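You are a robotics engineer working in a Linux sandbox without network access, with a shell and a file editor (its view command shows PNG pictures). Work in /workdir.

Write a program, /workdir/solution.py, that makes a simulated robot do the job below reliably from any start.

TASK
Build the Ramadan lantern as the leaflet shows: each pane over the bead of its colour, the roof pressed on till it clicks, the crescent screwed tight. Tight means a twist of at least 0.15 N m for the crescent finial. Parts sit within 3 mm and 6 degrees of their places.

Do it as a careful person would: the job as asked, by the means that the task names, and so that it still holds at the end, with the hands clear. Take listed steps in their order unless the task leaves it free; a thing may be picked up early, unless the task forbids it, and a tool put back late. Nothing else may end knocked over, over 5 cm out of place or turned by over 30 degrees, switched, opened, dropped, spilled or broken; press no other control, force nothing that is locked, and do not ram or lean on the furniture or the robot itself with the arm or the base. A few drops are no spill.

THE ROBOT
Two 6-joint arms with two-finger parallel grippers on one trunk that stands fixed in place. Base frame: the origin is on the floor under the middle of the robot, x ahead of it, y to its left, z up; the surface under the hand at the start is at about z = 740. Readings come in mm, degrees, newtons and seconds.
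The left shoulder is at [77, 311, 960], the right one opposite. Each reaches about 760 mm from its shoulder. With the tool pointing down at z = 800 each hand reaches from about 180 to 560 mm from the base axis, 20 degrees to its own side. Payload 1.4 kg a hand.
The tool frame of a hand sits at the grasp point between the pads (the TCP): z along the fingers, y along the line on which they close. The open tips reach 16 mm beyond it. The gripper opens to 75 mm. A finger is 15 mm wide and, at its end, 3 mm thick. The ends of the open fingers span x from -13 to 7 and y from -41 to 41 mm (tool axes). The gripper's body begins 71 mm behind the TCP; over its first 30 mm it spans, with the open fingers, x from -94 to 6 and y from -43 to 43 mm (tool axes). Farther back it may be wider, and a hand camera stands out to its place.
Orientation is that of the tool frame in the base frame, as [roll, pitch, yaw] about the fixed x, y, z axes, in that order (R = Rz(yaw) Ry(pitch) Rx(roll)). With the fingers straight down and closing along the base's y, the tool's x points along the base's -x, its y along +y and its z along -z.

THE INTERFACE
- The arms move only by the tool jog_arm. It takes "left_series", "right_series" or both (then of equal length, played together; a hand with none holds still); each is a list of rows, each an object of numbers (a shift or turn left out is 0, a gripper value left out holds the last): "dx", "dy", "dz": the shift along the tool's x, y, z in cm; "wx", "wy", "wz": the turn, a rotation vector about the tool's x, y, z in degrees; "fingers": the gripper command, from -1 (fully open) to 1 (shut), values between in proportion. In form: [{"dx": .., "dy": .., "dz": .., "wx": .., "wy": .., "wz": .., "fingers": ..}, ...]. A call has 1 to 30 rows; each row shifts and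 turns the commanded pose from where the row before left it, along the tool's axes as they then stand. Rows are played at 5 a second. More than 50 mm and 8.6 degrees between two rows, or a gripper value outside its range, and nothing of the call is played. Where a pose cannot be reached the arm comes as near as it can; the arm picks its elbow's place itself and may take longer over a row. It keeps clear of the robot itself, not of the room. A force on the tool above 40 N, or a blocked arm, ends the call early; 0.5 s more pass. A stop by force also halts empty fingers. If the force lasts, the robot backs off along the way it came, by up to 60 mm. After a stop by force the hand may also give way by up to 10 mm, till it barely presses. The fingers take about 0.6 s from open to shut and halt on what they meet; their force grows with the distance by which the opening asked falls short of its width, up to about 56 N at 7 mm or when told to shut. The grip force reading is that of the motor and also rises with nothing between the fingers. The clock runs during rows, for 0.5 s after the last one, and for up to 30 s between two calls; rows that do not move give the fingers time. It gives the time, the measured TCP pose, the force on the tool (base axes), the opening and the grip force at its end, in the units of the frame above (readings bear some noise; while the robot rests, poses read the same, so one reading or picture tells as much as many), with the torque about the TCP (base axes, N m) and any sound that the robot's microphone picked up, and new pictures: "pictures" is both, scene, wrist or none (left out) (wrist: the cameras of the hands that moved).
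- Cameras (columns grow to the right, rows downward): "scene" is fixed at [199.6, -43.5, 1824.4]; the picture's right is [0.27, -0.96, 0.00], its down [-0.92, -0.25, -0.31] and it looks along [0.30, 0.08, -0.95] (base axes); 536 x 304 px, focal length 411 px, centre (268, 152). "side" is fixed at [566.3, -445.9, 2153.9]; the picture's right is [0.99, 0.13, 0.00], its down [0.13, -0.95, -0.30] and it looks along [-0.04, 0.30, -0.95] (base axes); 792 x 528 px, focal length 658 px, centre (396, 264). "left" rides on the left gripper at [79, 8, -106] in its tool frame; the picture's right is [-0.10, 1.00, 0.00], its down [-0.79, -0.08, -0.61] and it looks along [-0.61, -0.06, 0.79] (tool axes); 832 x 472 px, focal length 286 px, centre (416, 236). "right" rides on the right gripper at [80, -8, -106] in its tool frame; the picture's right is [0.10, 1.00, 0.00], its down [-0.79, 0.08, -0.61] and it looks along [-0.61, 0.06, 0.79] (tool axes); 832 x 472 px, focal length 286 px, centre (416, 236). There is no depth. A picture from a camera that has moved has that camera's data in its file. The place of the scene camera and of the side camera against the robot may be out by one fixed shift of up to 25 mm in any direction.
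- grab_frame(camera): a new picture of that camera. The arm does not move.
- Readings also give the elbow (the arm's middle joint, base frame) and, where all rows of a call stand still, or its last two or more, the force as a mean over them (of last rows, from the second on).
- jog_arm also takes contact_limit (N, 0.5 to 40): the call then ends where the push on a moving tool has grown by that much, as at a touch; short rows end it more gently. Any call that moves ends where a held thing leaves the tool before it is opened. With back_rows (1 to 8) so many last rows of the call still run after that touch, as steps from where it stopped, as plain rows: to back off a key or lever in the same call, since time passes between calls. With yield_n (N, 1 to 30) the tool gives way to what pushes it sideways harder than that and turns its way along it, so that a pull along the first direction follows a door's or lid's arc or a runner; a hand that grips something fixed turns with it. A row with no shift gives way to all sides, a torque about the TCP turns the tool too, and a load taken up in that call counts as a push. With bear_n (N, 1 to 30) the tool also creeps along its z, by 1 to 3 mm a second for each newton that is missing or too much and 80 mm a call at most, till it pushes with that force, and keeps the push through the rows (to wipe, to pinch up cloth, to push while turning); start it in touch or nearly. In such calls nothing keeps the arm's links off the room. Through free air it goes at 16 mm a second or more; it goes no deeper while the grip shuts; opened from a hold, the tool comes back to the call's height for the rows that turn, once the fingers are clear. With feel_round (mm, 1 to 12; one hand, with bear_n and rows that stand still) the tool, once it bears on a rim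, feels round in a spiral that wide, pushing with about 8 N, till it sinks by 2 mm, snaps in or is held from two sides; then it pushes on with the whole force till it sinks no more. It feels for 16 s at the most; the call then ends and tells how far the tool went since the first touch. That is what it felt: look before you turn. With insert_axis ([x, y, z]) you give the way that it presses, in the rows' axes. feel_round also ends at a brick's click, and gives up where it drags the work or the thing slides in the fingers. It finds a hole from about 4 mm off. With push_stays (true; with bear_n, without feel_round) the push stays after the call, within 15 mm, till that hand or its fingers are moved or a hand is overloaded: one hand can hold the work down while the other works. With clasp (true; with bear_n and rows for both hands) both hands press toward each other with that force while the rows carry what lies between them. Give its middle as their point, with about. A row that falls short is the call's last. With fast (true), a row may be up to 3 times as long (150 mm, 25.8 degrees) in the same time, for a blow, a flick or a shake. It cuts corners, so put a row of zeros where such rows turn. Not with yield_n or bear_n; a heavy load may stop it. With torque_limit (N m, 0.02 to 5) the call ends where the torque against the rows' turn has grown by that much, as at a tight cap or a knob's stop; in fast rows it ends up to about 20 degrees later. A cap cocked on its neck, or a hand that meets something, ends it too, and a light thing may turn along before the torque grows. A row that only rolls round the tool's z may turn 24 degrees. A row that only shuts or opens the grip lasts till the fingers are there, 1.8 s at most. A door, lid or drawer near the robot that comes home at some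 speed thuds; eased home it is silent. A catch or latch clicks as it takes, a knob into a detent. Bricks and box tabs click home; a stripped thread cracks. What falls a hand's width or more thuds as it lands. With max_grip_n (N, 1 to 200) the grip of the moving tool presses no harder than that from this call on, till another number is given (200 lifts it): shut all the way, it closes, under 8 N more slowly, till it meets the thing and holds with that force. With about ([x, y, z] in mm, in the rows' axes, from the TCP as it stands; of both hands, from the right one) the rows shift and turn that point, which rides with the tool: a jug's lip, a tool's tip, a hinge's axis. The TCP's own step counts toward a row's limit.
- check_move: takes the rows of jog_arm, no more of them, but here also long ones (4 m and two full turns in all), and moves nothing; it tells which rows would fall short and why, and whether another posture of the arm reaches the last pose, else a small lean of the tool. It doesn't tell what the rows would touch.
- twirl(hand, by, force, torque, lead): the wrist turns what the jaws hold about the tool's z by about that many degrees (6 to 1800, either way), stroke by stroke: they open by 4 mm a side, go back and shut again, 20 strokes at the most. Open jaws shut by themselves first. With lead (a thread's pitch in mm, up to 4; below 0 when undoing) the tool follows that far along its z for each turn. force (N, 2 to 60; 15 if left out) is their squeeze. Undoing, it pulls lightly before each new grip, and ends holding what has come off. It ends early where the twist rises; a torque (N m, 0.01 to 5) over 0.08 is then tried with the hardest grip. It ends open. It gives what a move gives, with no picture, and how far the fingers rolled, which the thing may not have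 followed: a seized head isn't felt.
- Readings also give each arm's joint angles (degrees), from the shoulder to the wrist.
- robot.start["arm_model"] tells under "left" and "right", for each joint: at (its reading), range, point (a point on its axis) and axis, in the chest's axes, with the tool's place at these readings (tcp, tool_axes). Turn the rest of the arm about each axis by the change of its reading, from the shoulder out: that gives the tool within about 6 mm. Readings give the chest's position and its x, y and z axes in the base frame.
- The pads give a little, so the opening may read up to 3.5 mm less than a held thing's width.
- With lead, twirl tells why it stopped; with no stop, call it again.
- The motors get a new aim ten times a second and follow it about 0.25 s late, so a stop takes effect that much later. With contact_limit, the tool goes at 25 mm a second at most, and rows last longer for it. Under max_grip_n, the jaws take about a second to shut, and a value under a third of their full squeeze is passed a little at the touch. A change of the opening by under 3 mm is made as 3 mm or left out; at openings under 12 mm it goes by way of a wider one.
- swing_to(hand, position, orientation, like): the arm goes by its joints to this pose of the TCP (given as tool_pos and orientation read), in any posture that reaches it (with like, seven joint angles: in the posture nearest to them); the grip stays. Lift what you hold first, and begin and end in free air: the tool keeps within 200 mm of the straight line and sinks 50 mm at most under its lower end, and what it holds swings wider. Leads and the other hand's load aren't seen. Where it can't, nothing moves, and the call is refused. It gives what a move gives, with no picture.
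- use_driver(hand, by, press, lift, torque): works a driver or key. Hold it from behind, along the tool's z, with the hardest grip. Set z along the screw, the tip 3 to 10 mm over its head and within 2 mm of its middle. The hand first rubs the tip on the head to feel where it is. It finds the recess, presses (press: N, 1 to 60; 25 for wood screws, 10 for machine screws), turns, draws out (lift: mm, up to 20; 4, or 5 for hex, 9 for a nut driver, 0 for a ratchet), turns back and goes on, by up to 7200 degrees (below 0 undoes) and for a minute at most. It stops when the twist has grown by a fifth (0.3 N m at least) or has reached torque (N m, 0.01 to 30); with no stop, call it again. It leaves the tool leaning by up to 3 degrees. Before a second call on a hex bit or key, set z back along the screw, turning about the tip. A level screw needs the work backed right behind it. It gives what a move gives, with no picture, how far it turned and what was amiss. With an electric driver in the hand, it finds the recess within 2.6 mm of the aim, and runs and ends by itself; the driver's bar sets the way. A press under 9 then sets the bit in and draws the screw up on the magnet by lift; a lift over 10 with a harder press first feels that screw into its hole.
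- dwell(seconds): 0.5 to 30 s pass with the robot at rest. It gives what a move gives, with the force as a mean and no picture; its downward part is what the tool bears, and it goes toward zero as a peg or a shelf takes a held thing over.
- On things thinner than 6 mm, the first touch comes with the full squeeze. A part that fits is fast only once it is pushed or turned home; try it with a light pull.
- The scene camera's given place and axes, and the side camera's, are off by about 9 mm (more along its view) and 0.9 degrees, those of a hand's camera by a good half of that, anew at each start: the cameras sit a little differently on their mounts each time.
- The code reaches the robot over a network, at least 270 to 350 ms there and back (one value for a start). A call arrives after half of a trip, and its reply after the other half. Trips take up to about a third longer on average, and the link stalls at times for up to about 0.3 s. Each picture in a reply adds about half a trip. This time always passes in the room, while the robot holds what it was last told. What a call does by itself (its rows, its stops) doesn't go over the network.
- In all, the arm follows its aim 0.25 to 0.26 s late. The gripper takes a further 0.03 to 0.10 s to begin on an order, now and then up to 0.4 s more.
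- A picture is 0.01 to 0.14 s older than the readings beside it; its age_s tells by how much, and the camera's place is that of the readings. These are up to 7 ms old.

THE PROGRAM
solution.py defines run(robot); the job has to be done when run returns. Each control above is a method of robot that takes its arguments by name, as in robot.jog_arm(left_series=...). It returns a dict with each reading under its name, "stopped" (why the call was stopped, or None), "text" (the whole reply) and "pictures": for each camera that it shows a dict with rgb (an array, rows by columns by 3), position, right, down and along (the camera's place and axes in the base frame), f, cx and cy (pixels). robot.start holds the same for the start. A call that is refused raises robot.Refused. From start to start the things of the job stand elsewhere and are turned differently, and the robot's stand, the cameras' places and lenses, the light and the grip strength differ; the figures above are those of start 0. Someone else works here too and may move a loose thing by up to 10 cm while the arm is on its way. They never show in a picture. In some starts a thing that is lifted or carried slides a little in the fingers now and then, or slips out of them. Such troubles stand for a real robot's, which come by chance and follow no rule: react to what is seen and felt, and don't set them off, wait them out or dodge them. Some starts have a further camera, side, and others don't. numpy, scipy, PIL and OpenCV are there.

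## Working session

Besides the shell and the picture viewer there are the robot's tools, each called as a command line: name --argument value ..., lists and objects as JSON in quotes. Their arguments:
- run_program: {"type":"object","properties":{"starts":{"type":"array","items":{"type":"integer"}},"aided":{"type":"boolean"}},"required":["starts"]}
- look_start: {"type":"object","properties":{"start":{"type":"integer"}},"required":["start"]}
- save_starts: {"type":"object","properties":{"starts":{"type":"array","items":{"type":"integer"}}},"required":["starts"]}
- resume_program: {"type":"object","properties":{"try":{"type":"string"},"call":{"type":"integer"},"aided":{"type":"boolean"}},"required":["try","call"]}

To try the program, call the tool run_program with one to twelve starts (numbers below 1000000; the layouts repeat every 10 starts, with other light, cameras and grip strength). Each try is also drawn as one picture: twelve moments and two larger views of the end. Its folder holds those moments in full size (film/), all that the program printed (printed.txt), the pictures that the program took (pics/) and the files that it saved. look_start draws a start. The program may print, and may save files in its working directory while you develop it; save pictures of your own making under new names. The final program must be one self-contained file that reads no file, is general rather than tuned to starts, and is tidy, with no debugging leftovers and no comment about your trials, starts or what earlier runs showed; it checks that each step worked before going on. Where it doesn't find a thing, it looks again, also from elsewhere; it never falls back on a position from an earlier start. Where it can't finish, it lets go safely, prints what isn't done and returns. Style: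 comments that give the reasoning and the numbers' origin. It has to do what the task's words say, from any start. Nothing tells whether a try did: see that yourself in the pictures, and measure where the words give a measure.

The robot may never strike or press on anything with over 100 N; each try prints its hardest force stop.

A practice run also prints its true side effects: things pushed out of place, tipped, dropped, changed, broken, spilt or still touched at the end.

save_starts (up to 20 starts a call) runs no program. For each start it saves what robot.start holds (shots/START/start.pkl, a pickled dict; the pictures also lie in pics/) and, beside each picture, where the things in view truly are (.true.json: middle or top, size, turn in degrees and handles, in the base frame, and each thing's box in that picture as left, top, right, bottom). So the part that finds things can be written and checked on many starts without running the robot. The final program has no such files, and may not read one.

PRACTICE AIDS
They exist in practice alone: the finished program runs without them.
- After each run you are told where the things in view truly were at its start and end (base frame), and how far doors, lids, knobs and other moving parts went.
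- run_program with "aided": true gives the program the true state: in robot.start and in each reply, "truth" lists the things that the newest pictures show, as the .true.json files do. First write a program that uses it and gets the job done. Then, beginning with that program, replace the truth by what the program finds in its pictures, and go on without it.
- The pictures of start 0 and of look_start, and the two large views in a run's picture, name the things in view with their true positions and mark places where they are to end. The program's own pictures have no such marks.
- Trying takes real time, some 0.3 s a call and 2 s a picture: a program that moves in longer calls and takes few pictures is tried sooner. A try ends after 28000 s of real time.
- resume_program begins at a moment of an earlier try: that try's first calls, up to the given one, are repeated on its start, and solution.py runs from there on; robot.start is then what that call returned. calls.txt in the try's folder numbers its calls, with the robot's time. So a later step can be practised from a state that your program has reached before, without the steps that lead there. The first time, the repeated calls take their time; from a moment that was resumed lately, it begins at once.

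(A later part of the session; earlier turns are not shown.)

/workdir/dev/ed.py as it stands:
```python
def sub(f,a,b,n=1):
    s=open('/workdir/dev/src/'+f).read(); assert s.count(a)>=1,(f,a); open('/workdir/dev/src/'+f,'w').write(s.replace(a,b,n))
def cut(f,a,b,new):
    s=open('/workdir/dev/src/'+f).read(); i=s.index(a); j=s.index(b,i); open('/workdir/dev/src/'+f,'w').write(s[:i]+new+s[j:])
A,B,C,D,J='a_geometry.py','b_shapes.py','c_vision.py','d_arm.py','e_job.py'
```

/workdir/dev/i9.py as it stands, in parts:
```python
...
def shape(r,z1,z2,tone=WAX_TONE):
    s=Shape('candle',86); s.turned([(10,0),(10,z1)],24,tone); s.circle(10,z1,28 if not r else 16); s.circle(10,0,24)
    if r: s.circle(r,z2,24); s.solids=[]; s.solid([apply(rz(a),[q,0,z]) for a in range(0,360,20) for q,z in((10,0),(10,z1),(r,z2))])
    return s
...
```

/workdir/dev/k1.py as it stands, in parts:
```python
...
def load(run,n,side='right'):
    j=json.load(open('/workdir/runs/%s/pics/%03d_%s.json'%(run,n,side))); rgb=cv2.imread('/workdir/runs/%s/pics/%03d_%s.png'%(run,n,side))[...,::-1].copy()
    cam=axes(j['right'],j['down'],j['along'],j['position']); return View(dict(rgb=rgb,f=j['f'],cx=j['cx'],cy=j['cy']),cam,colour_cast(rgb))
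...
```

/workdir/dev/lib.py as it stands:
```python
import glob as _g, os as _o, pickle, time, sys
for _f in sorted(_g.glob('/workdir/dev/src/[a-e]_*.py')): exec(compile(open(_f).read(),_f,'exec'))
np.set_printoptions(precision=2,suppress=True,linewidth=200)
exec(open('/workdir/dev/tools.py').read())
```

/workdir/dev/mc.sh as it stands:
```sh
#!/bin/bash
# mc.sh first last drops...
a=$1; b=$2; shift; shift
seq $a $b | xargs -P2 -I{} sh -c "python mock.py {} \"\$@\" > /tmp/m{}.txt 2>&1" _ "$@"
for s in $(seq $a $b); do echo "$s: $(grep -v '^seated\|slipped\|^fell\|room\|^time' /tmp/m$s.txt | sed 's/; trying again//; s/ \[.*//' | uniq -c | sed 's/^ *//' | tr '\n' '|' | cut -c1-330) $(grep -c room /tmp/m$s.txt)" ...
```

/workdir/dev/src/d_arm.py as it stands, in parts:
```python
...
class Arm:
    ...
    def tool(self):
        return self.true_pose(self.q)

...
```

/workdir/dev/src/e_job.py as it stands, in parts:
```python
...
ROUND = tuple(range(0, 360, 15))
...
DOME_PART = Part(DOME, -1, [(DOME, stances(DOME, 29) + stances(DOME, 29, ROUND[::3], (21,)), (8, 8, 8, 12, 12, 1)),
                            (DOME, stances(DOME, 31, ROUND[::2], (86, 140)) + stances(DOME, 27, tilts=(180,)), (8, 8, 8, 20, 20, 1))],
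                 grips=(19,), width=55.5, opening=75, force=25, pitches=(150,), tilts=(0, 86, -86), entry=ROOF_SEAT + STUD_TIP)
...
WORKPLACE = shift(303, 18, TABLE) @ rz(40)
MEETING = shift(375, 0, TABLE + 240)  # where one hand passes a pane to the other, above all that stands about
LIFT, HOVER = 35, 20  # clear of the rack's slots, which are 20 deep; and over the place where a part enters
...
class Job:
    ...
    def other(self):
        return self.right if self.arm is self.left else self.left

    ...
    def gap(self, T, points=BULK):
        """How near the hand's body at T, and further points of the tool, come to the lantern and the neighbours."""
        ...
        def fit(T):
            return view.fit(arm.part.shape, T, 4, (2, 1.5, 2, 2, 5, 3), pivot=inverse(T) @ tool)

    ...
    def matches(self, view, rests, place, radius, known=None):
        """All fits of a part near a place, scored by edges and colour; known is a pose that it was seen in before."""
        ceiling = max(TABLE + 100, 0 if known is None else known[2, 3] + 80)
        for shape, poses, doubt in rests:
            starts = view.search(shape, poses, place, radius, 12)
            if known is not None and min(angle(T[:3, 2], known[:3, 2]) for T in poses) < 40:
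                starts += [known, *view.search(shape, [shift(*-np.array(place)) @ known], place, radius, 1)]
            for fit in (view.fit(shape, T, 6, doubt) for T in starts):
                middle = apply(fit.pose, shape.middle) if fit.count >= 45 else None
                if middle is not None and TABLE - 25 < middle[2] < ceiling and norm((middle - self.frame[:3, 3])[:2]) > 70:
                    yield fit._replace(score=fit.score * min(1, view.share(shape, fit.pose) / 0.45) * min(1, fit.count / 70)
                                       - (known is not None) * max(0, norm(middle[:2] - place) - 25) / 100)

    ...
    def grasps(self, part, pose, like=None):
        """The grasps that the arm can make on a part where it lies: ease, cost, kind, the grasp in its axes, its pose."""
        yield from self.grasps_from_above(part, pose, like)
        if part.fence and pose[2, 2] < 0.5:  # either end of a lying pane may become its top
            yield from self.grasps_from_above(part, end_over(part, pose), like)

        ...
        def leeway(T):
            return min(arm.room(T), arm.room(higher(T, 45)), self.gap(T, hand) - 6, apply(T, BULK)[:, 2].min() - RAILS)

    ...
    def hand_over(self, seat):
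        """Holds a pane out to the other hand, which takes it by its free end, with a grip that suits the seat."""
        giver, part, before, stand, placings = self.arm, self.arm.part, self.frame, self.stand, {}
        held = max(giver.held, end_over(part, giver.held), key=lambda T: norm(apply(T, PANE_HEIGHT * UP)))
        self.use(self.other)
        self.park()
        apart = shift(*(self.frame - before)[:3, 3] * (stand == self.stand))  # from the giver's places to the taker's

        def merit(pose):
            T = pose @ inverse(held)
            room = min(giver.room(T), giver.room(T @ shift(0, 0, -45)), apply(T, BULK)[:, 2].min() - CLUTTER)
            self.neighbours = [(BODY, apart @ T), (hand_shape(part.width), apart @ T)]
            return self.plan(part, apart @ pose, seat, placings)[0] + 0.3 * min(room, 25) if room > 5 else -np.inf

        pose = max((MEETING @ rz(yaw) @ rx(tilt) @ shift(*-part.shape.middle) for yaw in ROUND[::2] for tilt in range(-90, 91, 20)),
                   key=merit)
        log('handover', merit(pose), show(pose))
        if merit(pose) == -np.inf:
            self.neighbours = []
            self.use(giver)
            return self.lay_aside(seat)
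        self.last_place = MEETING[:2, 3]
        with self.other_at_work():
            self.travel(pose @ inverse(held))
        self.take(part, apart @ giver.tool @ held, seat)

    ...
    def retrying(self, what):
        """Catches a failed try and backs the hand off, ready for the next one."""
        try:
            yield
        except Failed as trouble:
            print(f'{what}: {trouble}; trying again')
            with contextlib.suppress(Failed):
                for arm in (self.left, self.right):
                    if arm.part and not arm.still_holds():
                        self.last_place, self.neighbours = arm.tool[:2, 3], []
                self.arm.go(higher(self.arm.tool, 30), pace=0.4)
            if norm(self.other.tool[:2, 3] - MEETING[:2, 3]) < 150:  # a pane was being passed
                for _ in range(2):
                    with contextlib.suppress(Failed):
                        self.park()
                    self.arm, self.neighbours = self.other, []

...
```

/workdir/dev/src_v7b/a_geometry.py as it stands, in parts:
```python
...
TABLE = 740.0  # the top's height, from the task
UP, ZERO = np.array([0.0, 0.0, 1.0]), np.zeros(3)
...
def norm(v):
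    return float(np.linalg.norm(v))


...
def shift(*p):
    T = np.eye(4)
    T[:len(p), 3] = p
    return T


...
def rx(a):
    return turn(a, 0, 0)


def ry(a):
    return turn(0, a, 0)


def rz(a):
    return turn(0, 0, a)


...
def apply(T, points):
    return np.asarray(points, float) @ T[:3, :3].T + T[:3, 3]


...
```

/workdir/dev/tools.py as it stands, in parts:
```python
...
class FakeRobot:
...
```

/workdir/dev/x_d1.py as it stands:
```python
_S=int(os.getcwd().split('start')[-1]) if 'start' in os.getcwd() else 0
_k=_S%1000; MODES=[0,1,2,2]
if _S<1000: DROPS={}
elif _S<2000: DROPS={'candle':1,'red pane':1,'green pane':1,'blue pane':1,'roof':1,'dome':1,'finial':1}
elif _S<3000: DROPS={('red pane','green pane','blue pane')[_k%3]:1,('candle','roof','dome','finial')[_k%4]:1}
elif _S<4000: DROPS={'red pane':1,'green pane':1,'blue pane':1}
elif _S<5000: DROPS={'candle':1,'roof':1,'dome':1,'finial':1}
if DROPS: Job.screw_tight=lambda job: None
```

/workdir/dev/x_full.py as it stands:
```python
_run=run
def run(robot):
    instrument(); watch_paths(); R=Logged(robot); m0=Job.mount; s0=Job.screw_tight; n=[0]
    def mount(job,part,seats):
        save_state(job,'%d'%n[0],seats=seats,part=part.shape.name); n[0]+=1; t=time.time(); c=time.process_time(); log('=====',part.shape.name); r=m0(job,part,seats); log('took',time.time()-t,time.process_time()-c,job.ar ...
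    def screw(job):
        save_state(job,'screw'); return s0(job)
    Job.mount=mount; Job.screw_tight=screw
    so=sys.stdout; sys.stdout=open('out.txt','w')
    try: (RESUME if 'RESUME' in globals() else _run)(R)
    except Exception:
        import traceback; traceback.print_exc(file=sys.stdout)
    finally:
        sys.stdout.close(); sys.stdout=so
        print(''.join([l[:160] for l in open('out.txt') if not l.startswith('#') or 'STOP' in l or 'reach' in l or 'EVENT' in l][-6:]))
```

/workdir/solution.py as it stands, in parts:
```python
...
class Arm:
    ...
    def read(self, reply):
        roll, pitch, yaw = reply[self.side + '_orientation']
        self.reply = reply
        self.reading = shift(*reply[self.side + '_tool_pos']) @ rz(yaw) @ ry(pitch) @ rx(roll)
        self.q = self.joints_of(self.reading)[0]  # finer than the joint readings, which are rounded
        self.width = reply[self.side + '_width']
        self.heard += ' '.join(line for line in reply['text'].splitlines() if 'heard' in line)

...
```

```bash
cd /workdir/dev; python - <<'E'
from ed import *
sub(J,"MEETING = shift(375, 0, TABLE + 240)  # where one hand passes a pane to the other, above all that stands about",
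"MEETING = np.array([370, 0, TABLE + 240])  # where one hand passes a pane to the other, above all that stands about")
sub(J,'''        pose = max((MEETING @ rz(yaw) @ rx(tilt) @ shift(*-part.shape.middle) for yaw in ROUND[::2] for tilt in range(-90, 91, 20)),
                   key=merit)
''','''        pose = max((shift(*MEETING) @ shift(0, y * giver.left) @ rz(yaw) @ rx(tilt) @ shift(*-part.shape.middle)
                    for y in (50, -30) for yaw in ROUND[::2] for tilt in range(-90, 91, 20)), key=merit)
''')
sub(J,"self.last_place = MEETING[:2, 3]","self.last_place = MEETING[:2]")
sub(J,"norm(self.other.tool[:2, 3] - MEETING[:2, 3]) < 150:","norm(self.other.tool[:2, 3] - MEETING[:2]) < 180:")
E
cat mock.py; time ./mc.sh 0 9 red green
```

```text
# mock.py seed drops...: the job on an ideal robot with ideal vision (smoke test of planning and recovery)
from lib import *
import json
seed=int(sys.argv[1]); DROPS={n:1 for n in sys.argv[2:] if n[0]!='-'}; rng=np.random.default_rng(seed); VERB='-v' in sys.argv
import lib
if not VERB: lib.log=lambda *a: None
PARTS={p.shape.name:p for p in (CANDLE_PART,ROOF_PART,DOME_PART,FINIAL_PART,*PANE_PARTS.values())}
W=[]
for t in json.load(open('/workdir/shots/%d/pics/000_scene.true.json'%(200+seed%10)))['things']:
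    n=[k for k in (*PARTS,'frame') if k in t['name'] and 'board' not in t['name']]
    if n: W.append(dict(name=n[0],T=tpose(t)))
FR=[o for o in W if o['name']=='frame'][0]; FR['T']=shift(*FR['T'][:2,3],TABLE)@rz(heading(FR['T'][:,0]))
for n,p in PARTS.items():
    if not any(o['name']==n for o in W): W.append(dict(name=n,T=shift(480,300*p.side)@p.rests[0][1][0]))
def settle_on_table(o,T):
    o['T']=higher(T,TABLE-apply(T,PARTS[o['name']].shape.marks[:,0])[:,2].min())
def fall(o):
    p=PARTS[o['name']]; m=apply(o['T'],p.shape.middle); S=p.rests[1][1] if p is not FINIAL_PART else p.rests[0][1]
    if p.fence or p is CANDLE_PART: S=[T for T in S if abs(T[2,2])<.1]
    while True:
        xy=m[:2]+rng.normal(0,35,2)
        if norm(xy-FR['T'][:2,3])>140 and xy[0]>215 and all(norm(xy-q['T'][:2,3])>70 for q in W if q is not o): break
        m[:2]=xy if xy[0]>215 else m[:2]
    settle_on_table(o,shift(*xy)@S[rng.integers(len(S))]); print('fell',o['name'],show(o['T'])); o['stuck']=bool(p.fence) and rng.random()<.35
class Mock:
    class Refused(Exception): pass
    def __init__(s):
        s.start=pickle.load(open('/workdir/shots/%d/start.pkl'%(200+seed%10),'rb')); s.a={k:Arm(s,k) for k in ('left','right')}; s.held={}; s.n=0; s.strokes=0
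        for a in s.a.values(): a.w=75
    def reply(s,stopped=None,text=''):
        r=dict(s.start); r.update(stopped=stopped,text=text+(' now the measured' if stopped else '')); s.n+=1; NCALL[0]=s.n
        for k,a in s.a.items():
            T=a.pose_of(a.q); r[k+'_tool_pos']=T[:3,3]; r[k+'_width']=a.w; r[k+'_wrist_torque']=[0,0,.4]
            r[k+'_orientation']=[math.degrees(math.atan2(T[2,1],T[2,2])),-math.degrees(math.asin(T[2,0])),heading(T[:,0])]
            if stopped: a.aim=T
        return r
    def jog_arm(s,**k):
        side='left' if 'left_series' in k else 'right'; a=s.a[side]; text=''; assert 0<len(k[side+'_series'])<=30
        for row in k[side+'_series']:
            x=np.array([row[n] for n in ('dx','dy','dz','wx','wy','wz')])*[10,10,10,1,1,1]; assert norm(x[:3])<50 and norm(x[3:])<8.6,x
            a.aim=a.aim@step(x); c=a.joints_of(a.aim)[0]; q=np.clip(a.q,c-FRICTION,c+FRICTION); T=a.pose_of(q); o,H=s.held.get(side,(None,None))
            if a.room(T)<-4: print('  room',round(a.room(T)),q)
            low=apply(T,fingers(a.w))[:,2].min() if o is None or o is FR else min(apply(T,fingers(a.w))[:,2].min(),apply(T@H,PARTS[o['name']].shape.marks[:,0])[:,2].min()+1)
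            if o and o['name']=='roof' and (T@H)[2,3]<TABLE+ROOF_SEAT-2 and norm((a.pose_of(a.q)@H-FR['T'])[:2,3])<9: text='heard: snap'; continue
            if not o and a.w<2 and low<TABLE+2:
                for b in W:
                    if 'pane' in b['name'] and norm(apply(b['T'],51*UP)-apply(a.pose_of(a.q),16*UP))<35: b['T']=shift(*(T-a.pose_of(a.q))[:2,3])@b['T']; b['stuck']=b.get('stuck') and norm((T-a.pose_of(a.q))[:2,3])<4; a.q=a.joints_of(higher(T,TABLE-low))[0]
            if low>TABLE-.5 or T[2,3]>a.pose_of(a.q)[2,3]: a.q=q
            T=a.pose_of(a.q)
            if o and o is not FR and not o.get('on'): o['T']=T@H
            if o is FR:
                new=shift(*(T@H)[:2,3],TABLE)@rz(heading((T@H)[:,0]))
                for b in W:
                    if b.get('on'): b['T']=new@inverse(FR['T'])@b['T']
                FR['T']=new
            if 'fingers' in row:
                w=(1-row['fingers'])*OPEN/2
                if o and w>a.w: s.release(side)
                if w<1 and not o:
                    near=[b for b in W if (FRAME if b is FR else PARTS[b['name']].shape).gaps(apply(inverse(b['T'])@T,PAD)).min()<4 and k.get('max_grip_n') and not b.get('stuck')]
                    near=sorted(near,key=lambda b:-b['T'][2,3])
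                    if near: s.held[side]=(near[0],inverse(T)@near[0]['T']); a.w=15 if near[0] is FR else PARTS[near[0]['name']].width
                if side not in s.held: a.w=w
        if 'torque_limit' in k:
            s.strokes+=1
            if s.strokes>2: s.held[side][0]['T'][2,3]=TABLE+FINIAL_SEAT; return s.reply('the amount asked')
        return s.reply(text=text)
    def release(s,side):
        o,_=s.held.pop(side)
        if o is FR or o.get('on'): return
        if any(h[0] is o for h in s.held.values()): print('passed from',side,show(o['T'])); return
        p=PARTS[o['name']]; o['T']=end_over(p,o['T']) if p.fence and o['T'][2,2]<0 else o['T']; L=inverse(FR['T'])@o['T']
        z={'candle':FLOOR,'roof':ROOF_SEAT,'dome':DOME_SEAT,'finial':FINIAL_START}.get(o['name'],FLOOR)
        if abs(norm(L[:2,3])-(52 if p.fence else 0))<6 and L[2,2]>.97 and L[2,3]<p.entry: o['T'][2,3]=TABLE+z; o['on']=True; print('seated',o['name'],'from',round(L[2,3]-z),'calls',s.n)
        elif apply(o['T'],p.shape.marks[:,0])[:,2].min()<TABLE+15: settle_on_table(o,o['T']); print('laid',o['name'],show(o['T']))
        else: fall(o)
    def dwell(s,seconds): return s.reply()
    def swing_to(s,**k): return s.reply()
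    def grab_frame(s,camera): return s.reply()
def init(v,picture,camera,cast=None):
    v.rgb=picture['rgb']; v.f=picture['f']; v.centre=np.array([415.5,235.5]); v.camera=camera; v.blockers=[]; v.tones=np.zeros((472,832,3),np.float32); v.paints=np.zeros((6,472,832),bool)
def like(o,guess):
    if o is FR: return min((o['T']@rz(a) for a in ROUND[::4]),key=lambda T:angle(T[:3,0],guess[:3,0]))
    p=PARTS[o['name']]; Ts=[o['T']]+[end_over(p,o['T'])]*bool(p.fence)
    return min((T@rz(a) for T in Ts for a in (range(0,360,3) if p.turns is ROUND else p.turns)),key=lambda T:norm(amounts(inverse(guess)@T)[3:]))
def fit(v,shape,guess,spread=4.,*a,**k):
    if shape.name=='hand': return Fit(v.camera@inverse(R.a['left' if v.camera[1,3]>150 else 'right'].mount),.9,100,None)
    near=[o for o in W if o['name']==shape.name.replace('wick','candle') and norm(apply(o['T'],shape.middle)-apply(guess,shape.middle))<35 and abs(o['T'][:3,2]@guess[:3,2])>.8]
    if near and not PARTS.get(shape.name,ROOF_PART).fence: near=[o for o in near if o['T'][:3,2]@guess[:3,2]>0]
    T=like(near[0],guess) if near else guess; n=len(v.edges(shape,T)[0])
    return Fit(T,.9 if near else .3,n,10*np.eye(6)) if n>=12 else NO_FIT
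def search(v,shape,stances,around,radius,keep=8):
    return [o['T'] for o in W if o['name']==shape.name and (o is FR or not o.get('on')) and norm(apply(o['T'],shape.middle)[:2]-around[:2])<radius+45 and min(angle(S[:3,2],o['T'][:3,2]) for S in stances)<35]
def share(v,shape,T):
    return float(round(wrap(heading((inverse(FR['T'])@T)[:,0]))/60)%3==GLASS.index(shape.name[:-5])) if 'bead' in shape.name else 1.
View.__init__=init; View.fit=fit; View.search=search; View.share=share; View.colours=lambda v,s,T: np.ones(5)
colour_cast=lambda rgb:(0,0); Arm.calibrate=lambda arm,*a: arm.sightings.append(0)
h0=Job.hover
def hover(job,part,seat):
    n=part.shape.name
    if DROPS.get(n) or DROPS.get(n.split()[0]):
        DROPS[n]=DROPS[n.split()[0]]=0; arm=job.arm; f=rng.uniform(0,.62); over=job.frame@seat; H=TABLE+max(130,job.top)+18; a=job.raised(arm.tool,H)
        arm.go(a,job.raised(shift(*(f*(over-a)[:2,3]))@a,H)); R.release(arm.side); R.a[arm.side].w=0; arm.hold()
    return h0(job,part,seat)
Job.hover=hover
d0=Job.drag
def drag(job,*a): print('drag'); d0(job,*a)
Job.drag=drag
R=Mock(); t=time.time(); run(R); print('time',round(time.time()-t),'calls',R.n,'on',sum(bool(o.get('on')) for o in W))
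0: 1 Traceback (most recent call last):|1   File "/workdir/dev/mock.py", line 109, in <module>|1     R=Mock(); t=time.time(); run(R); print('time',round(time.time()-t),'calls',R.n,'on',sum(bool(o.get('on')) for o in W))|1                              ~~~^^^|1   File "/workdir/dev/src/e_job.py", line 1028, in run|1     job.build(tod 0
1: 1 Traceback (most recent call last):|1   File "/workdir/dev/mock.py", line 109, in <module>|1     R=Mock(); t=time.time(); run(R); print('time',round(time.time()-t),'calls',R.n,'on',sum(bool(o.get('on')) for o in W))|1                              ~~~^^^|1   File "/workdir/dev/src/e_job.py", line 1028, in run|1     job.build(tod 0
2: 1 Traceback (most recent call last):|1   File "/workdir/dev/mock.py", line 109, in <module>|1     R=Mock(); t=time.time(); run(R); print('time',round(time.time()-t),'calls',R.n,'on',sum(bool(o.get('on')) for o in W))|1                              ~~~^^^|1   File "/workdir/dev/src/e_job.py", line 1028, in run|1     job.build(tod 0
3: 1 Traceback (most recent call last):|1   File "/workdir/dev/mock.py", line 109, in <module>|1     R=Mock(); t=time.time(); run(R); print('time',round(time.time()-t),'calls',R.n,'on',sum(bool(o.get('on')) for o in W))|1                              ~~~^^^|1   File "/workdir/dev/src/e_job.py", line 1028, in run|1     job.build(tod 0
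4: 1 Traceback (most recent call last):|1   File "/workdir/dev/mock.py", line 109, in <module>|1     R=Mock(); t=time.time(); run(R); print('time',round(time.time()-t),'calls',R.n,'on',sum(bool(o.get('on')) for o in W))|1                              ~~~^^^|1   File "/workdir/dev/src/e_job.py", line 1028, in run|1     job.build(tod 0
5: 1 Traceback (most recent call last):|1   File "/workdir/dev/mock.py", line 109, in <module>|1     R=Mock(); t=time.time(); run(R); print('time',round(time.time()-t),'calls',R.n,'on',sum(bool(o.get('on')) for o in W))|1                              ~~~^^^|1   File "/workdir/dev/src/e_job.py", line 1028, in run|1     job.build(tod 0
6: 1 Traceback (most recent call last):|1   File "/workdir/dev/mock.py", line 109, in <module>|1     R=Mock(); t=time.time(); run(R); print('time',round(time.time()-t),'calls',R.n,'on',sum(bool(o.get('on')) for o in W))|1                              ~~~^^^|1   File "/workdir/dev/src/e_job.py", line 1028, in run|1     job.build(tod 0
7: 1 Traceback (most recent call last):|1   File "/workdir/dev/mock.py", line 109, in <module>|1     R=Mock(); t=time.time(); run(R); print('time',round(time.time()-t),'calls',R.n,'on',sum(bool(o.get('on')) for o in W))|1                              ~~~^^^|1   File "/workdir/dev/src/e_job.py", line 1028, in run|1     job.build(tod 0
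8: 1 Traceback (most recent call last):|1   File "/workdir/dev/mock.py", line 109, in <module>|1     R=Mock(); t=time.time(); run(R); print('time',round(time.time()-t),'calls',R.n,'on',sum(bool(o.get('on')) for o in W))|1                              ~~~^^^|1   File "/workdir/dev/src/e_job.py", line 1028, in run|1     job.build(tod 0
9: 1 Traceback (most recent call last):|1   File "/workdir/dev/mock.py", line 109, in <module>|1     R=Mock(); t=time.time(); run(R); print('time',round(time.time()-t),'calls',R.n,'on',sum(bool(o.get('on')) for o in W))|1                              ~~~^^^|1   File "/workdir/dev/src/e_job.py", line 1028, in run|1     job.build(tod 0
real	0m22.926s
user	0m40.496s
sys	0m0.845s
```

```bash
cd /workdir/dev; tail -22 /tmp/m0.txt
```

```text
seated candle from 0 calls 54
fell red pane [377.6 229.8 741.5 | yaw 105.0 tilt 90.0]
red pane: it slipped out of the fingers; trying again
Traceback (most recent call last):
  File "/workdir/dev/mock.py", line 109, in <module>
    R=Mock(); t=time.time(); run(R); print('time',round(time.time()-t),'calls',R.n,'on',sum(bool(o.get('on')) for o in W))
                             ~~~^^^
  File "/workdir/dev/src/e_job.py", line 1028, in run
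    job.build(todo)
    ~~~~~~~~~^^^^^^
  File "/workdir/dev/src/e_job.py", line 1000, in build
    self.mount(part, seats)
    ~~~~~~~~~~^^^^^^^^^^^^^
  File "/workdir/dev/src/e_job.py", line 876, in mount
    if self.drags(part, pose) and (tries >= 2 or self.plan(part, pose, seats[-1], {})[1] is None):
       ~~~~~~~~~~^^^^^^^^^^^^
  File "/workdir/dev/src/e_job.py", line 605, in drags
    moves = [shift(*apply(rz(way), [80, 0, 0])) for way in ROUND[::2]] * (leeway(T) > 2)
            ~~~~~~~~~~~~~~~~~~~~~~~~~~~~~~~~~~~~~~~~~~~~~~~~~~~~~~~~~~~^~~~~~~~~~~~~~~~~
TypeError: can't multiply sequence by non-int of type 'numpy.bool'
```

```bash
cd /workdir/dev; python - <<'E'
from ed import *
sub(J,'''        moves = [shift(*apply(rz(way), [80, 0, 0])) for way in ROUND[::2]] * (leeway(T) > 2)
        return [(T, move) for move in moves if leeway(move @ T) > 2 and self.gap(move @ T, 16 * UP[None]) > 50]
''','''        moves = [shift(*apply(rz(way), [80, 0, 0])) for way in ROUND[::2]]
        return [(T, move) for move in moves if min(leeway(T), leeway(move @ T)) > 2 and self.gap(move @ T, 16 * UP[None]) > 50]
''')
E
grep -n "\] \* \|) \* (.*[<>]" src/*.py | grep -v "^src/b_"; time ./mc.sh 0 9 red green
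```

```text
src/c_vision.py:52:        return local[..., :2] / local[..., 2:] * self.f + self.centre
src/c_vision.py:116:        across = u[:, None] + offsets[:, None] * normals[:, None]
src/c_vision.py:119:            at = (across + along * normals[:, None, ::-1] * [1, -1]).astype(np.float32)
src/d_arm.py:85:        return errors[:6] + np.array([0, *errors[6:] * (levers - 0.6), 0, 0])
src/d_arm.py:198:        stopped = self.play(commands + commands[-1:] * ('pictures' in options), **options)
src/d_arm.py:201:            self.play([self.command] * 2, pictures='wrist')
src/e_job.py:152:        for shape, pose in self.neighbours + [(self.lantern, self.frame)] * (self.frame is not None):
src/e_job.py:192:                         key=lambda change: change[0] / 60 + abs(change[1]) / 12 + change[2] * (abs(azimuth) + 1) / 20)
src/e_job.py:430:        for turn_round, arm in enumerate((self.left, self.right)[::1 if side > 0 else -1] * 2):
src/e_job.py:432:            for place in [self.last_place] * (self.last_place is not None) + [(x, y * arm.left) for x, y in STATIONS]:
src/e_job.py:547:            self.tried += [target] * (target is not None)
src/e_job.py:558:        log('grip', arm.width, apply(held, part.grips[0] * UP))
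src/e_job.py:563:        arm.held = arm.gripped = shift(0, -apply(held, part.grips[0] * UP)[1]) @ held  # the fingers centre it
src/e_job.py:586:        held = inverse(arm.tool) @ higher(pose, min(short, 4) * (extra > 0 and short > 1 - extra))  # a touch tells the height
src/e_job.py:667:        apart = shift(*(self.frame - before)[:3, 3] * (stand == self.stand))  # from the giver's places to the taker's
0: 2 passed from left|1 The lantern is built.| 0
1: 1 passed from left|1 green pane: the fingers missed it|1 passed from left|1 green pane: it is no longer where it was|1 passed from right|1 The lantern is built.| 0
2: 1 red pane: the fingers missed it|2 passed from left|1 The lantern is built.| 0
3: 2 red pane: the fingers missed it|1 drag|2 passed from left|1 The lantern is built.| 0
4: 2 passed from left|1 The lantern is built.| 0
5: 2 passed from left|1 The lantern is built.| 0
6: 1 passed from left|1 green pane: the fingers missed it|1 passed from left|1 green pane: it is no longer where it was|1 passed from right|1 The lantern is built.| 0
7: 2 red pane: the fingers missed it|1 drag|2 passed from left|1 The lantern is built.| 0
8: 1 red pane: the fingers missed it|1 passed from left|1 green pane: the fingers missed it|1 passed from left|1 The lantern is built.| 0
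9: 1 passed from left|1 green pane: the fingers missed it|1 passed from left|1 The lantern is built.| 0
real	2m5.050s
user	3m52.344s
sys	0m1.751s
```

```bash
cd /workdir/dev; python mock.py 1 red green -v > /tmp/v1.txt 2>&1; grep -n "no longer" -B14 -A22 /tmp/v1.txt | cut -c1-170
```

```text
167-#198 spot green pane 0.9 128 [370.5 88.3 946.3 | yaw -0.0 tilt 50.0]
168-#198 plan -12.0 165.0 [ 0.  0. 96.] [ 0.64 -0.58 -0.45  0.   -0.   -0.  ]
169-#199 spot green pane 0.9 128 [370.5 88.3 946.3 | yaw -0.0 tilt 50.0]
170-#199 plan -12.0 165.0 [ 0.  0. 96.] [-0.   -0.01  0.    0.   -0.   -0.  ]
171-#205 short 0.21 False
172-#206 grip 51 [ 0.09 -0.05  0.2 ]
173-passed from left [370.5 10.2 1011.9 | yaw 180.0 tilt 130.0]
174-#209 turn -18.63 0
175-#209 turn -45.29 1
176-#211 lantern 0.9 581 [303.0 18.0 740.0 | yaw 40.0 tilt 0.0]
177-#211 errors [0. 0. 0. 0. 0. 0. 0. 0. 0.] [303.0 18.0 740.0 | yaw 40.0 tilt 0.0]
178-#212 handover 55.88 [370.0 -21.0 980.0 | yaw 180.0 tilt 90.0]
179-#213 plan 49.79 125.0 [ 0.  0. 96.] [-103.35 -285.03   37.62   41.66  -11.77   80.02]
180-#214 spot green pane 0.0 0 
181:green pane: it is no longer where it was; trying again
182-#220 held 0.9 117 True [-0.   -0.05 -0.    0.    0.    0.  ]
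183-#220 lantern 0.9 531 [303.0 18.0 740.0 | yaw 40.0 tilt 0.0]
184-#220 errors [0. 0. 0. 0. 0. 0. 0. 0. 0.] [303.0 18.0 740.0 | yaw 40.0 tilt 0.0]
185-#220 turn -18.63 0
186-#220 turn -45.28 1
187-#222 lantern 0.9 581 [303.0 18.0 740.0 | yaw 40.0 tilt 0.0]
188-#222 errors [0. 0. 0. 0. 0. 0. 0. 0. 0.] [303.0 18.0 740.0 | yaw 40.0 tilt 0.0]
189-#223 handover 55.21 [370.0 -101.0 980.0 | yaw 180.0 tilt 90.0]
190-#224 plan 50.89 125.0 [ 0.  0. 96.] [-103.35 -365.03   37.62   41.66  -11.77   80.01]
191-#225 spot green pane 0.9 121 [370.0 1.0 980.0 | yaw 0.0 tilt 90.0]
192-#225 plan 50.91 125.0 [ 0.  0. 96.] [ 0.03  0.01 -0.02 -0.   -0.   -0.  ]
193-#226 spot green pane 0.9 121 [370.0 1.0 980.0 | yaw 0.0 tilt 90.0]
194-#226 plan 50.91 125.0 [ 0.  0. 96.] [ 0.02  0.03 -0.01 -0.   -0.   -0.  ]
195-#232 short 0.72 False
196-#233 grip 51 [ 0.47 -0.03  0.56]
197-passed from right [370.0 -101.0 980.0 | yaw -180.0 tilt 90.0]
198-#236 turn 2.48 0
199-#238 held 0.9 117 True [ 0.   -0.03 -0.    0.    0.    0.  ]
200-#238 follow 0.9 179 [303.0 18.0 740.0 | yaw 40.0 tilt 0.0]
201-#238 enter 20.0 [  0.02  -0.02 124.     0.     0.     0.  ]
202-#239 held 0.9 117 True [-0.   -0.03 -0.    0.    0.    0.  ]
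203-#239 follow 0.9 168 [303.0 18.0 740.0 | yaw 40.0 tilt 0.0]
```

```bash
cd /workdir/dev; python - <<'E'
from ed import *
sub(J,'''                middle = apply(fit.pose, shape.middle) if fit.count >= 45 else None
                if middle is not None and TABLE - 25 < middle[2] < ceiling and norm((middle - self.frame[:3, 3])[:2]) > 70:
''','''                middle = apply(fit.pose, shape.middle) if fit.count >= 45 else ZERO
                built_in = norm((middle - self.frame[:3, 3])[:2]) < 70 and not self.other.part
                if TABLE - 25 < middle[2] < ceiling and not built_in:
''')
E
time ./mc.sh 0 9 blue candle roof dome finial; ./mc.sh 1 2 red green
```

```text
0: 2 laid candle|1 passed from left|1 laid roof|1 The lantern is built.| 0
1: 1 laid candle|1 passed from left|1 laid dome|1 laid finial|1 The lantern is built.| 0
2: 1 laid candle|2 blue pane: the fingers missed it|1 drag|1 passed from left|1 laid dome|1 The lantern is built.| 0
3: 1 laid candle|2 blue pane: the fingers missed it|1 drag|1 passed from left|1 laid blue pane|1 laid roof|1 laid finial|1 The lantern is built.| 0
4: 1 laid candle|2 blue pane: the fingers missed it|1 drag|1 passed from left|1 laid roof|1 laid dome|1 The lantern is built.| 1
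5: 2 laid candle|1 passed from left|2 roof: the lantern is not where it was|1 laid roof|1 laid dome|1 The lantern is built.| 1
6: 1 Stopped, as it lies out of reach. Not done: candle, red pane, red pane, green pane, green pane, blue pane, blue pane, roof, dome, finial, screwing.| 0
7: 1 laid candle|1 passed from left|1 laid roof|1 laid dome|1 The lantern is built.| 0
8: 1 laid candle|1 drag|1 passed from right|1 laid roof|1 laid dome|1 The lantern is built.| 0
9: 1 passed from left|1 Stopped, as it lies out of reach. Not done: dome, finial, screwing.| 0
1: 1 passed from left|1 green pane: the fingers missed it|1 passed from left|1 passed from right|1 The lantern is built.| 0
2: 1 red pane: the fingers missed it|2 passed from left|1 The lantern is built.| 0
real	3m30.263s
user	6m32.704s
sys	0m1.918s
```

```bash
cd /workdir/dev; cat /tmp/m6.txt; echo; cat /tmp/m9.txt | tail -8; echo; grep -B3 -A3 "room\|not where" /tmp/m5.txt; grep -B2 -A2 room /tmp/m4.txt
```

```text
fell candle [465.6 150.3 750.0 | yaw -135.0 tilt 90.0]
candle: it slipped out of the fingers; trying again
Stopped, as it lies out of reach. Not done: candle, red pane, red pane, green pane, green pane, blue pane, blue pane, roof, dome, finial, screwing.
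time 3 calls 74 on 0

seated blue pane from 27 calls 262
fell roof [473.6 -336.8 806.2 | yaw -105.0 tilt 118.0]
roof: it slipped out of the fingers; trying again
seated roof from 0 calls 310
fell dome [382.3 -182.5 782.0 | yaw 180.0 tilt 180.0]
dome: it slipped out of the fingers; trying again
Stopped, as it lies out of reach. Not done: dome, finial, screwing.
time 16 calls 356 on 8

seated blue pane from 28 calls 323
fell roof [419.9 -279.3 798.9 | yaw -5.9 tilt 118.0]
roof: it slipped out of the fingers; trying again
roof: the lantern is not where it was; trying again
roof: the lantern is not where it was; trying again
laid roof [281.6 -399.0 801.3 | yaw -144.3 tilt 119.0]
  room -5 [ 74.01  24.58 148.44 -67.29 -60.95   0.48]
seated roof from 0 calls 411
fell dome [500.7 -386.6 774.4 | yaw 180.0 tilt 140.0]
dome: it slipped out of the fingers; trying again
roof: it slipped out of the fingers; trying again
laid roof [306.3 -271.7 803.0 | yaw -95.0 tilt 118.4]
  room -5 [ 74.    24.81 148.64 -68.1  -60.63  -0.29]
seated roof from 0 calls 419
fell dome [465.7 -206.7 774.4 | yaw 90.0 tilt 140.0]
```

```bash
cd /workdir/dev; python mock.py 6 blue candle roof dome finial -v 2>&1 | tail -22 | cut -c1-250; cat > m5.py <<'E'
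from lib import *
job=Job(FakeRobot(pickle.load(open('../shots/200/start.pkl','rb')))); job.frame=WORKPLACE
part=DOME_PART
for arm in (job.left,job.right):
  job.arm=arm
  for xy in ((382,-182),(450,-300),(500,-100)):
    pose=shift(*xy,782)@rz(180)@ry(180)
    g=list(job.grasps(part,pose)); print(arm.side,xy,len(g),sorted([(round(e),k) for e,c,k,_,_ in g])[-3:])
E
python m5.py; grep -n "DOME" src/b_shapes.py
```

```text
#55 lantern 0.9 630 [303.0 18.0 740.0 | yaw -20.0 tilt 0.0]
#55 errors [0. 0. 0. 0. 0. 0. 0. 0. 0.] [303.0 18.0 740.0 | yaw -20.0 tilt 0.0]
#56 spot candle 0.0 0 
#57 spot candle 0.0 0 
#58 spot candle 0.0 0 
#59 spot candle 0.0 0 
#60 spot candle 0.0 0 
#61 spot candle 0.0 0 
#62 spot candle 0.0 0 
#63 spot candle 0.0 0 
#65 lantern 0.9 547 [303.0 18.0 740.0 | yaw -20.0 tilt 0.0]
#65 errors [0. 0. 0. 0. 0. 0. 0. 0. 0.] [303.0 18.0 740.0 | yaw -20.0 tilt 0.0]
#66 spot candle 0.0 0 
#67 spot candle 0.0 0 
#68 spot candle 0.0 0 
#69 spot candle 0.0 0 
#70 spot candle 0.0 0 
#71 spot candle 0.0 0 
#72 spot candle 0.0 0 
#73 spot candle 0.0 0 
Stopped, as it lies out of reach. Not done: candle, red pane, red pane, green pane, green pane, blue pane, blue pane, roof, dome, finial, screwing.
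time 3 calls 74 on 0
left (382, -182) 0 []
left (450, -300) 0 []
left (500, -100) 0 []
right (382, -182) 0 []
right (450, -300) 0 []
right (500, -100) 0 []
108:PANE_HEIGHT, CANDLE_HEIGHT, DOME_HEIGHT = 102.0, 86.0, 42.0
111:ROOF_SEAT, DOME_SEAT, FINIAL_START, FINIAL_SEAT, NUT_GRIP = 120.0, 176.0, 224.0, 218.0, 237.0
171:    s = Shape('dome', DOME_HEIGHT)
172:    s.turned([(23.8, 0), (26.9, 5), (27.7, 13), (28, 20.4), (24.2, 28), (17.6, 35), (8.8, DOME_HEIGHT)], 4)
173:    for radius, z, count in ((23.8, 0, 36), (28, 20.4, 40), (3.5, DOME_HEIGHT, 14)):
256:FRAME, ROOF, DOME, FINIAL = frame_shape(), roof_shape(), dome_shape(), finial_shape()
```

```bash
cd /workdir/dev; cp -r src src_v8; cat build.sh; ./build.sh x_full.py x_drop.py x_d1.py; python -c "import ast;ast.parse(open('/workdir/solution.py').read())"; wc -l /workdir/solution.py
```

```text
#!/bin/bash
# build.sh [script] : library + dev tools + script -> solution.py ; no argument: the clean program
cd /workdir/dev
if [ -z "$1" ]; then cat src/[a-e]_*.py > ../solution.py
else (cat src/[a-e]_*.py; echo; echo "import pickle,time,os,sys; np.set_printoptions(precision=2,suppress=True,linewidth=200)"; cat tools.py "$@") > ../solution.py; fi
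python -m py_compile ../solution.py && wc -l ../solution.py
2112 ../solution.py
2112 /workdir/solution.py
```

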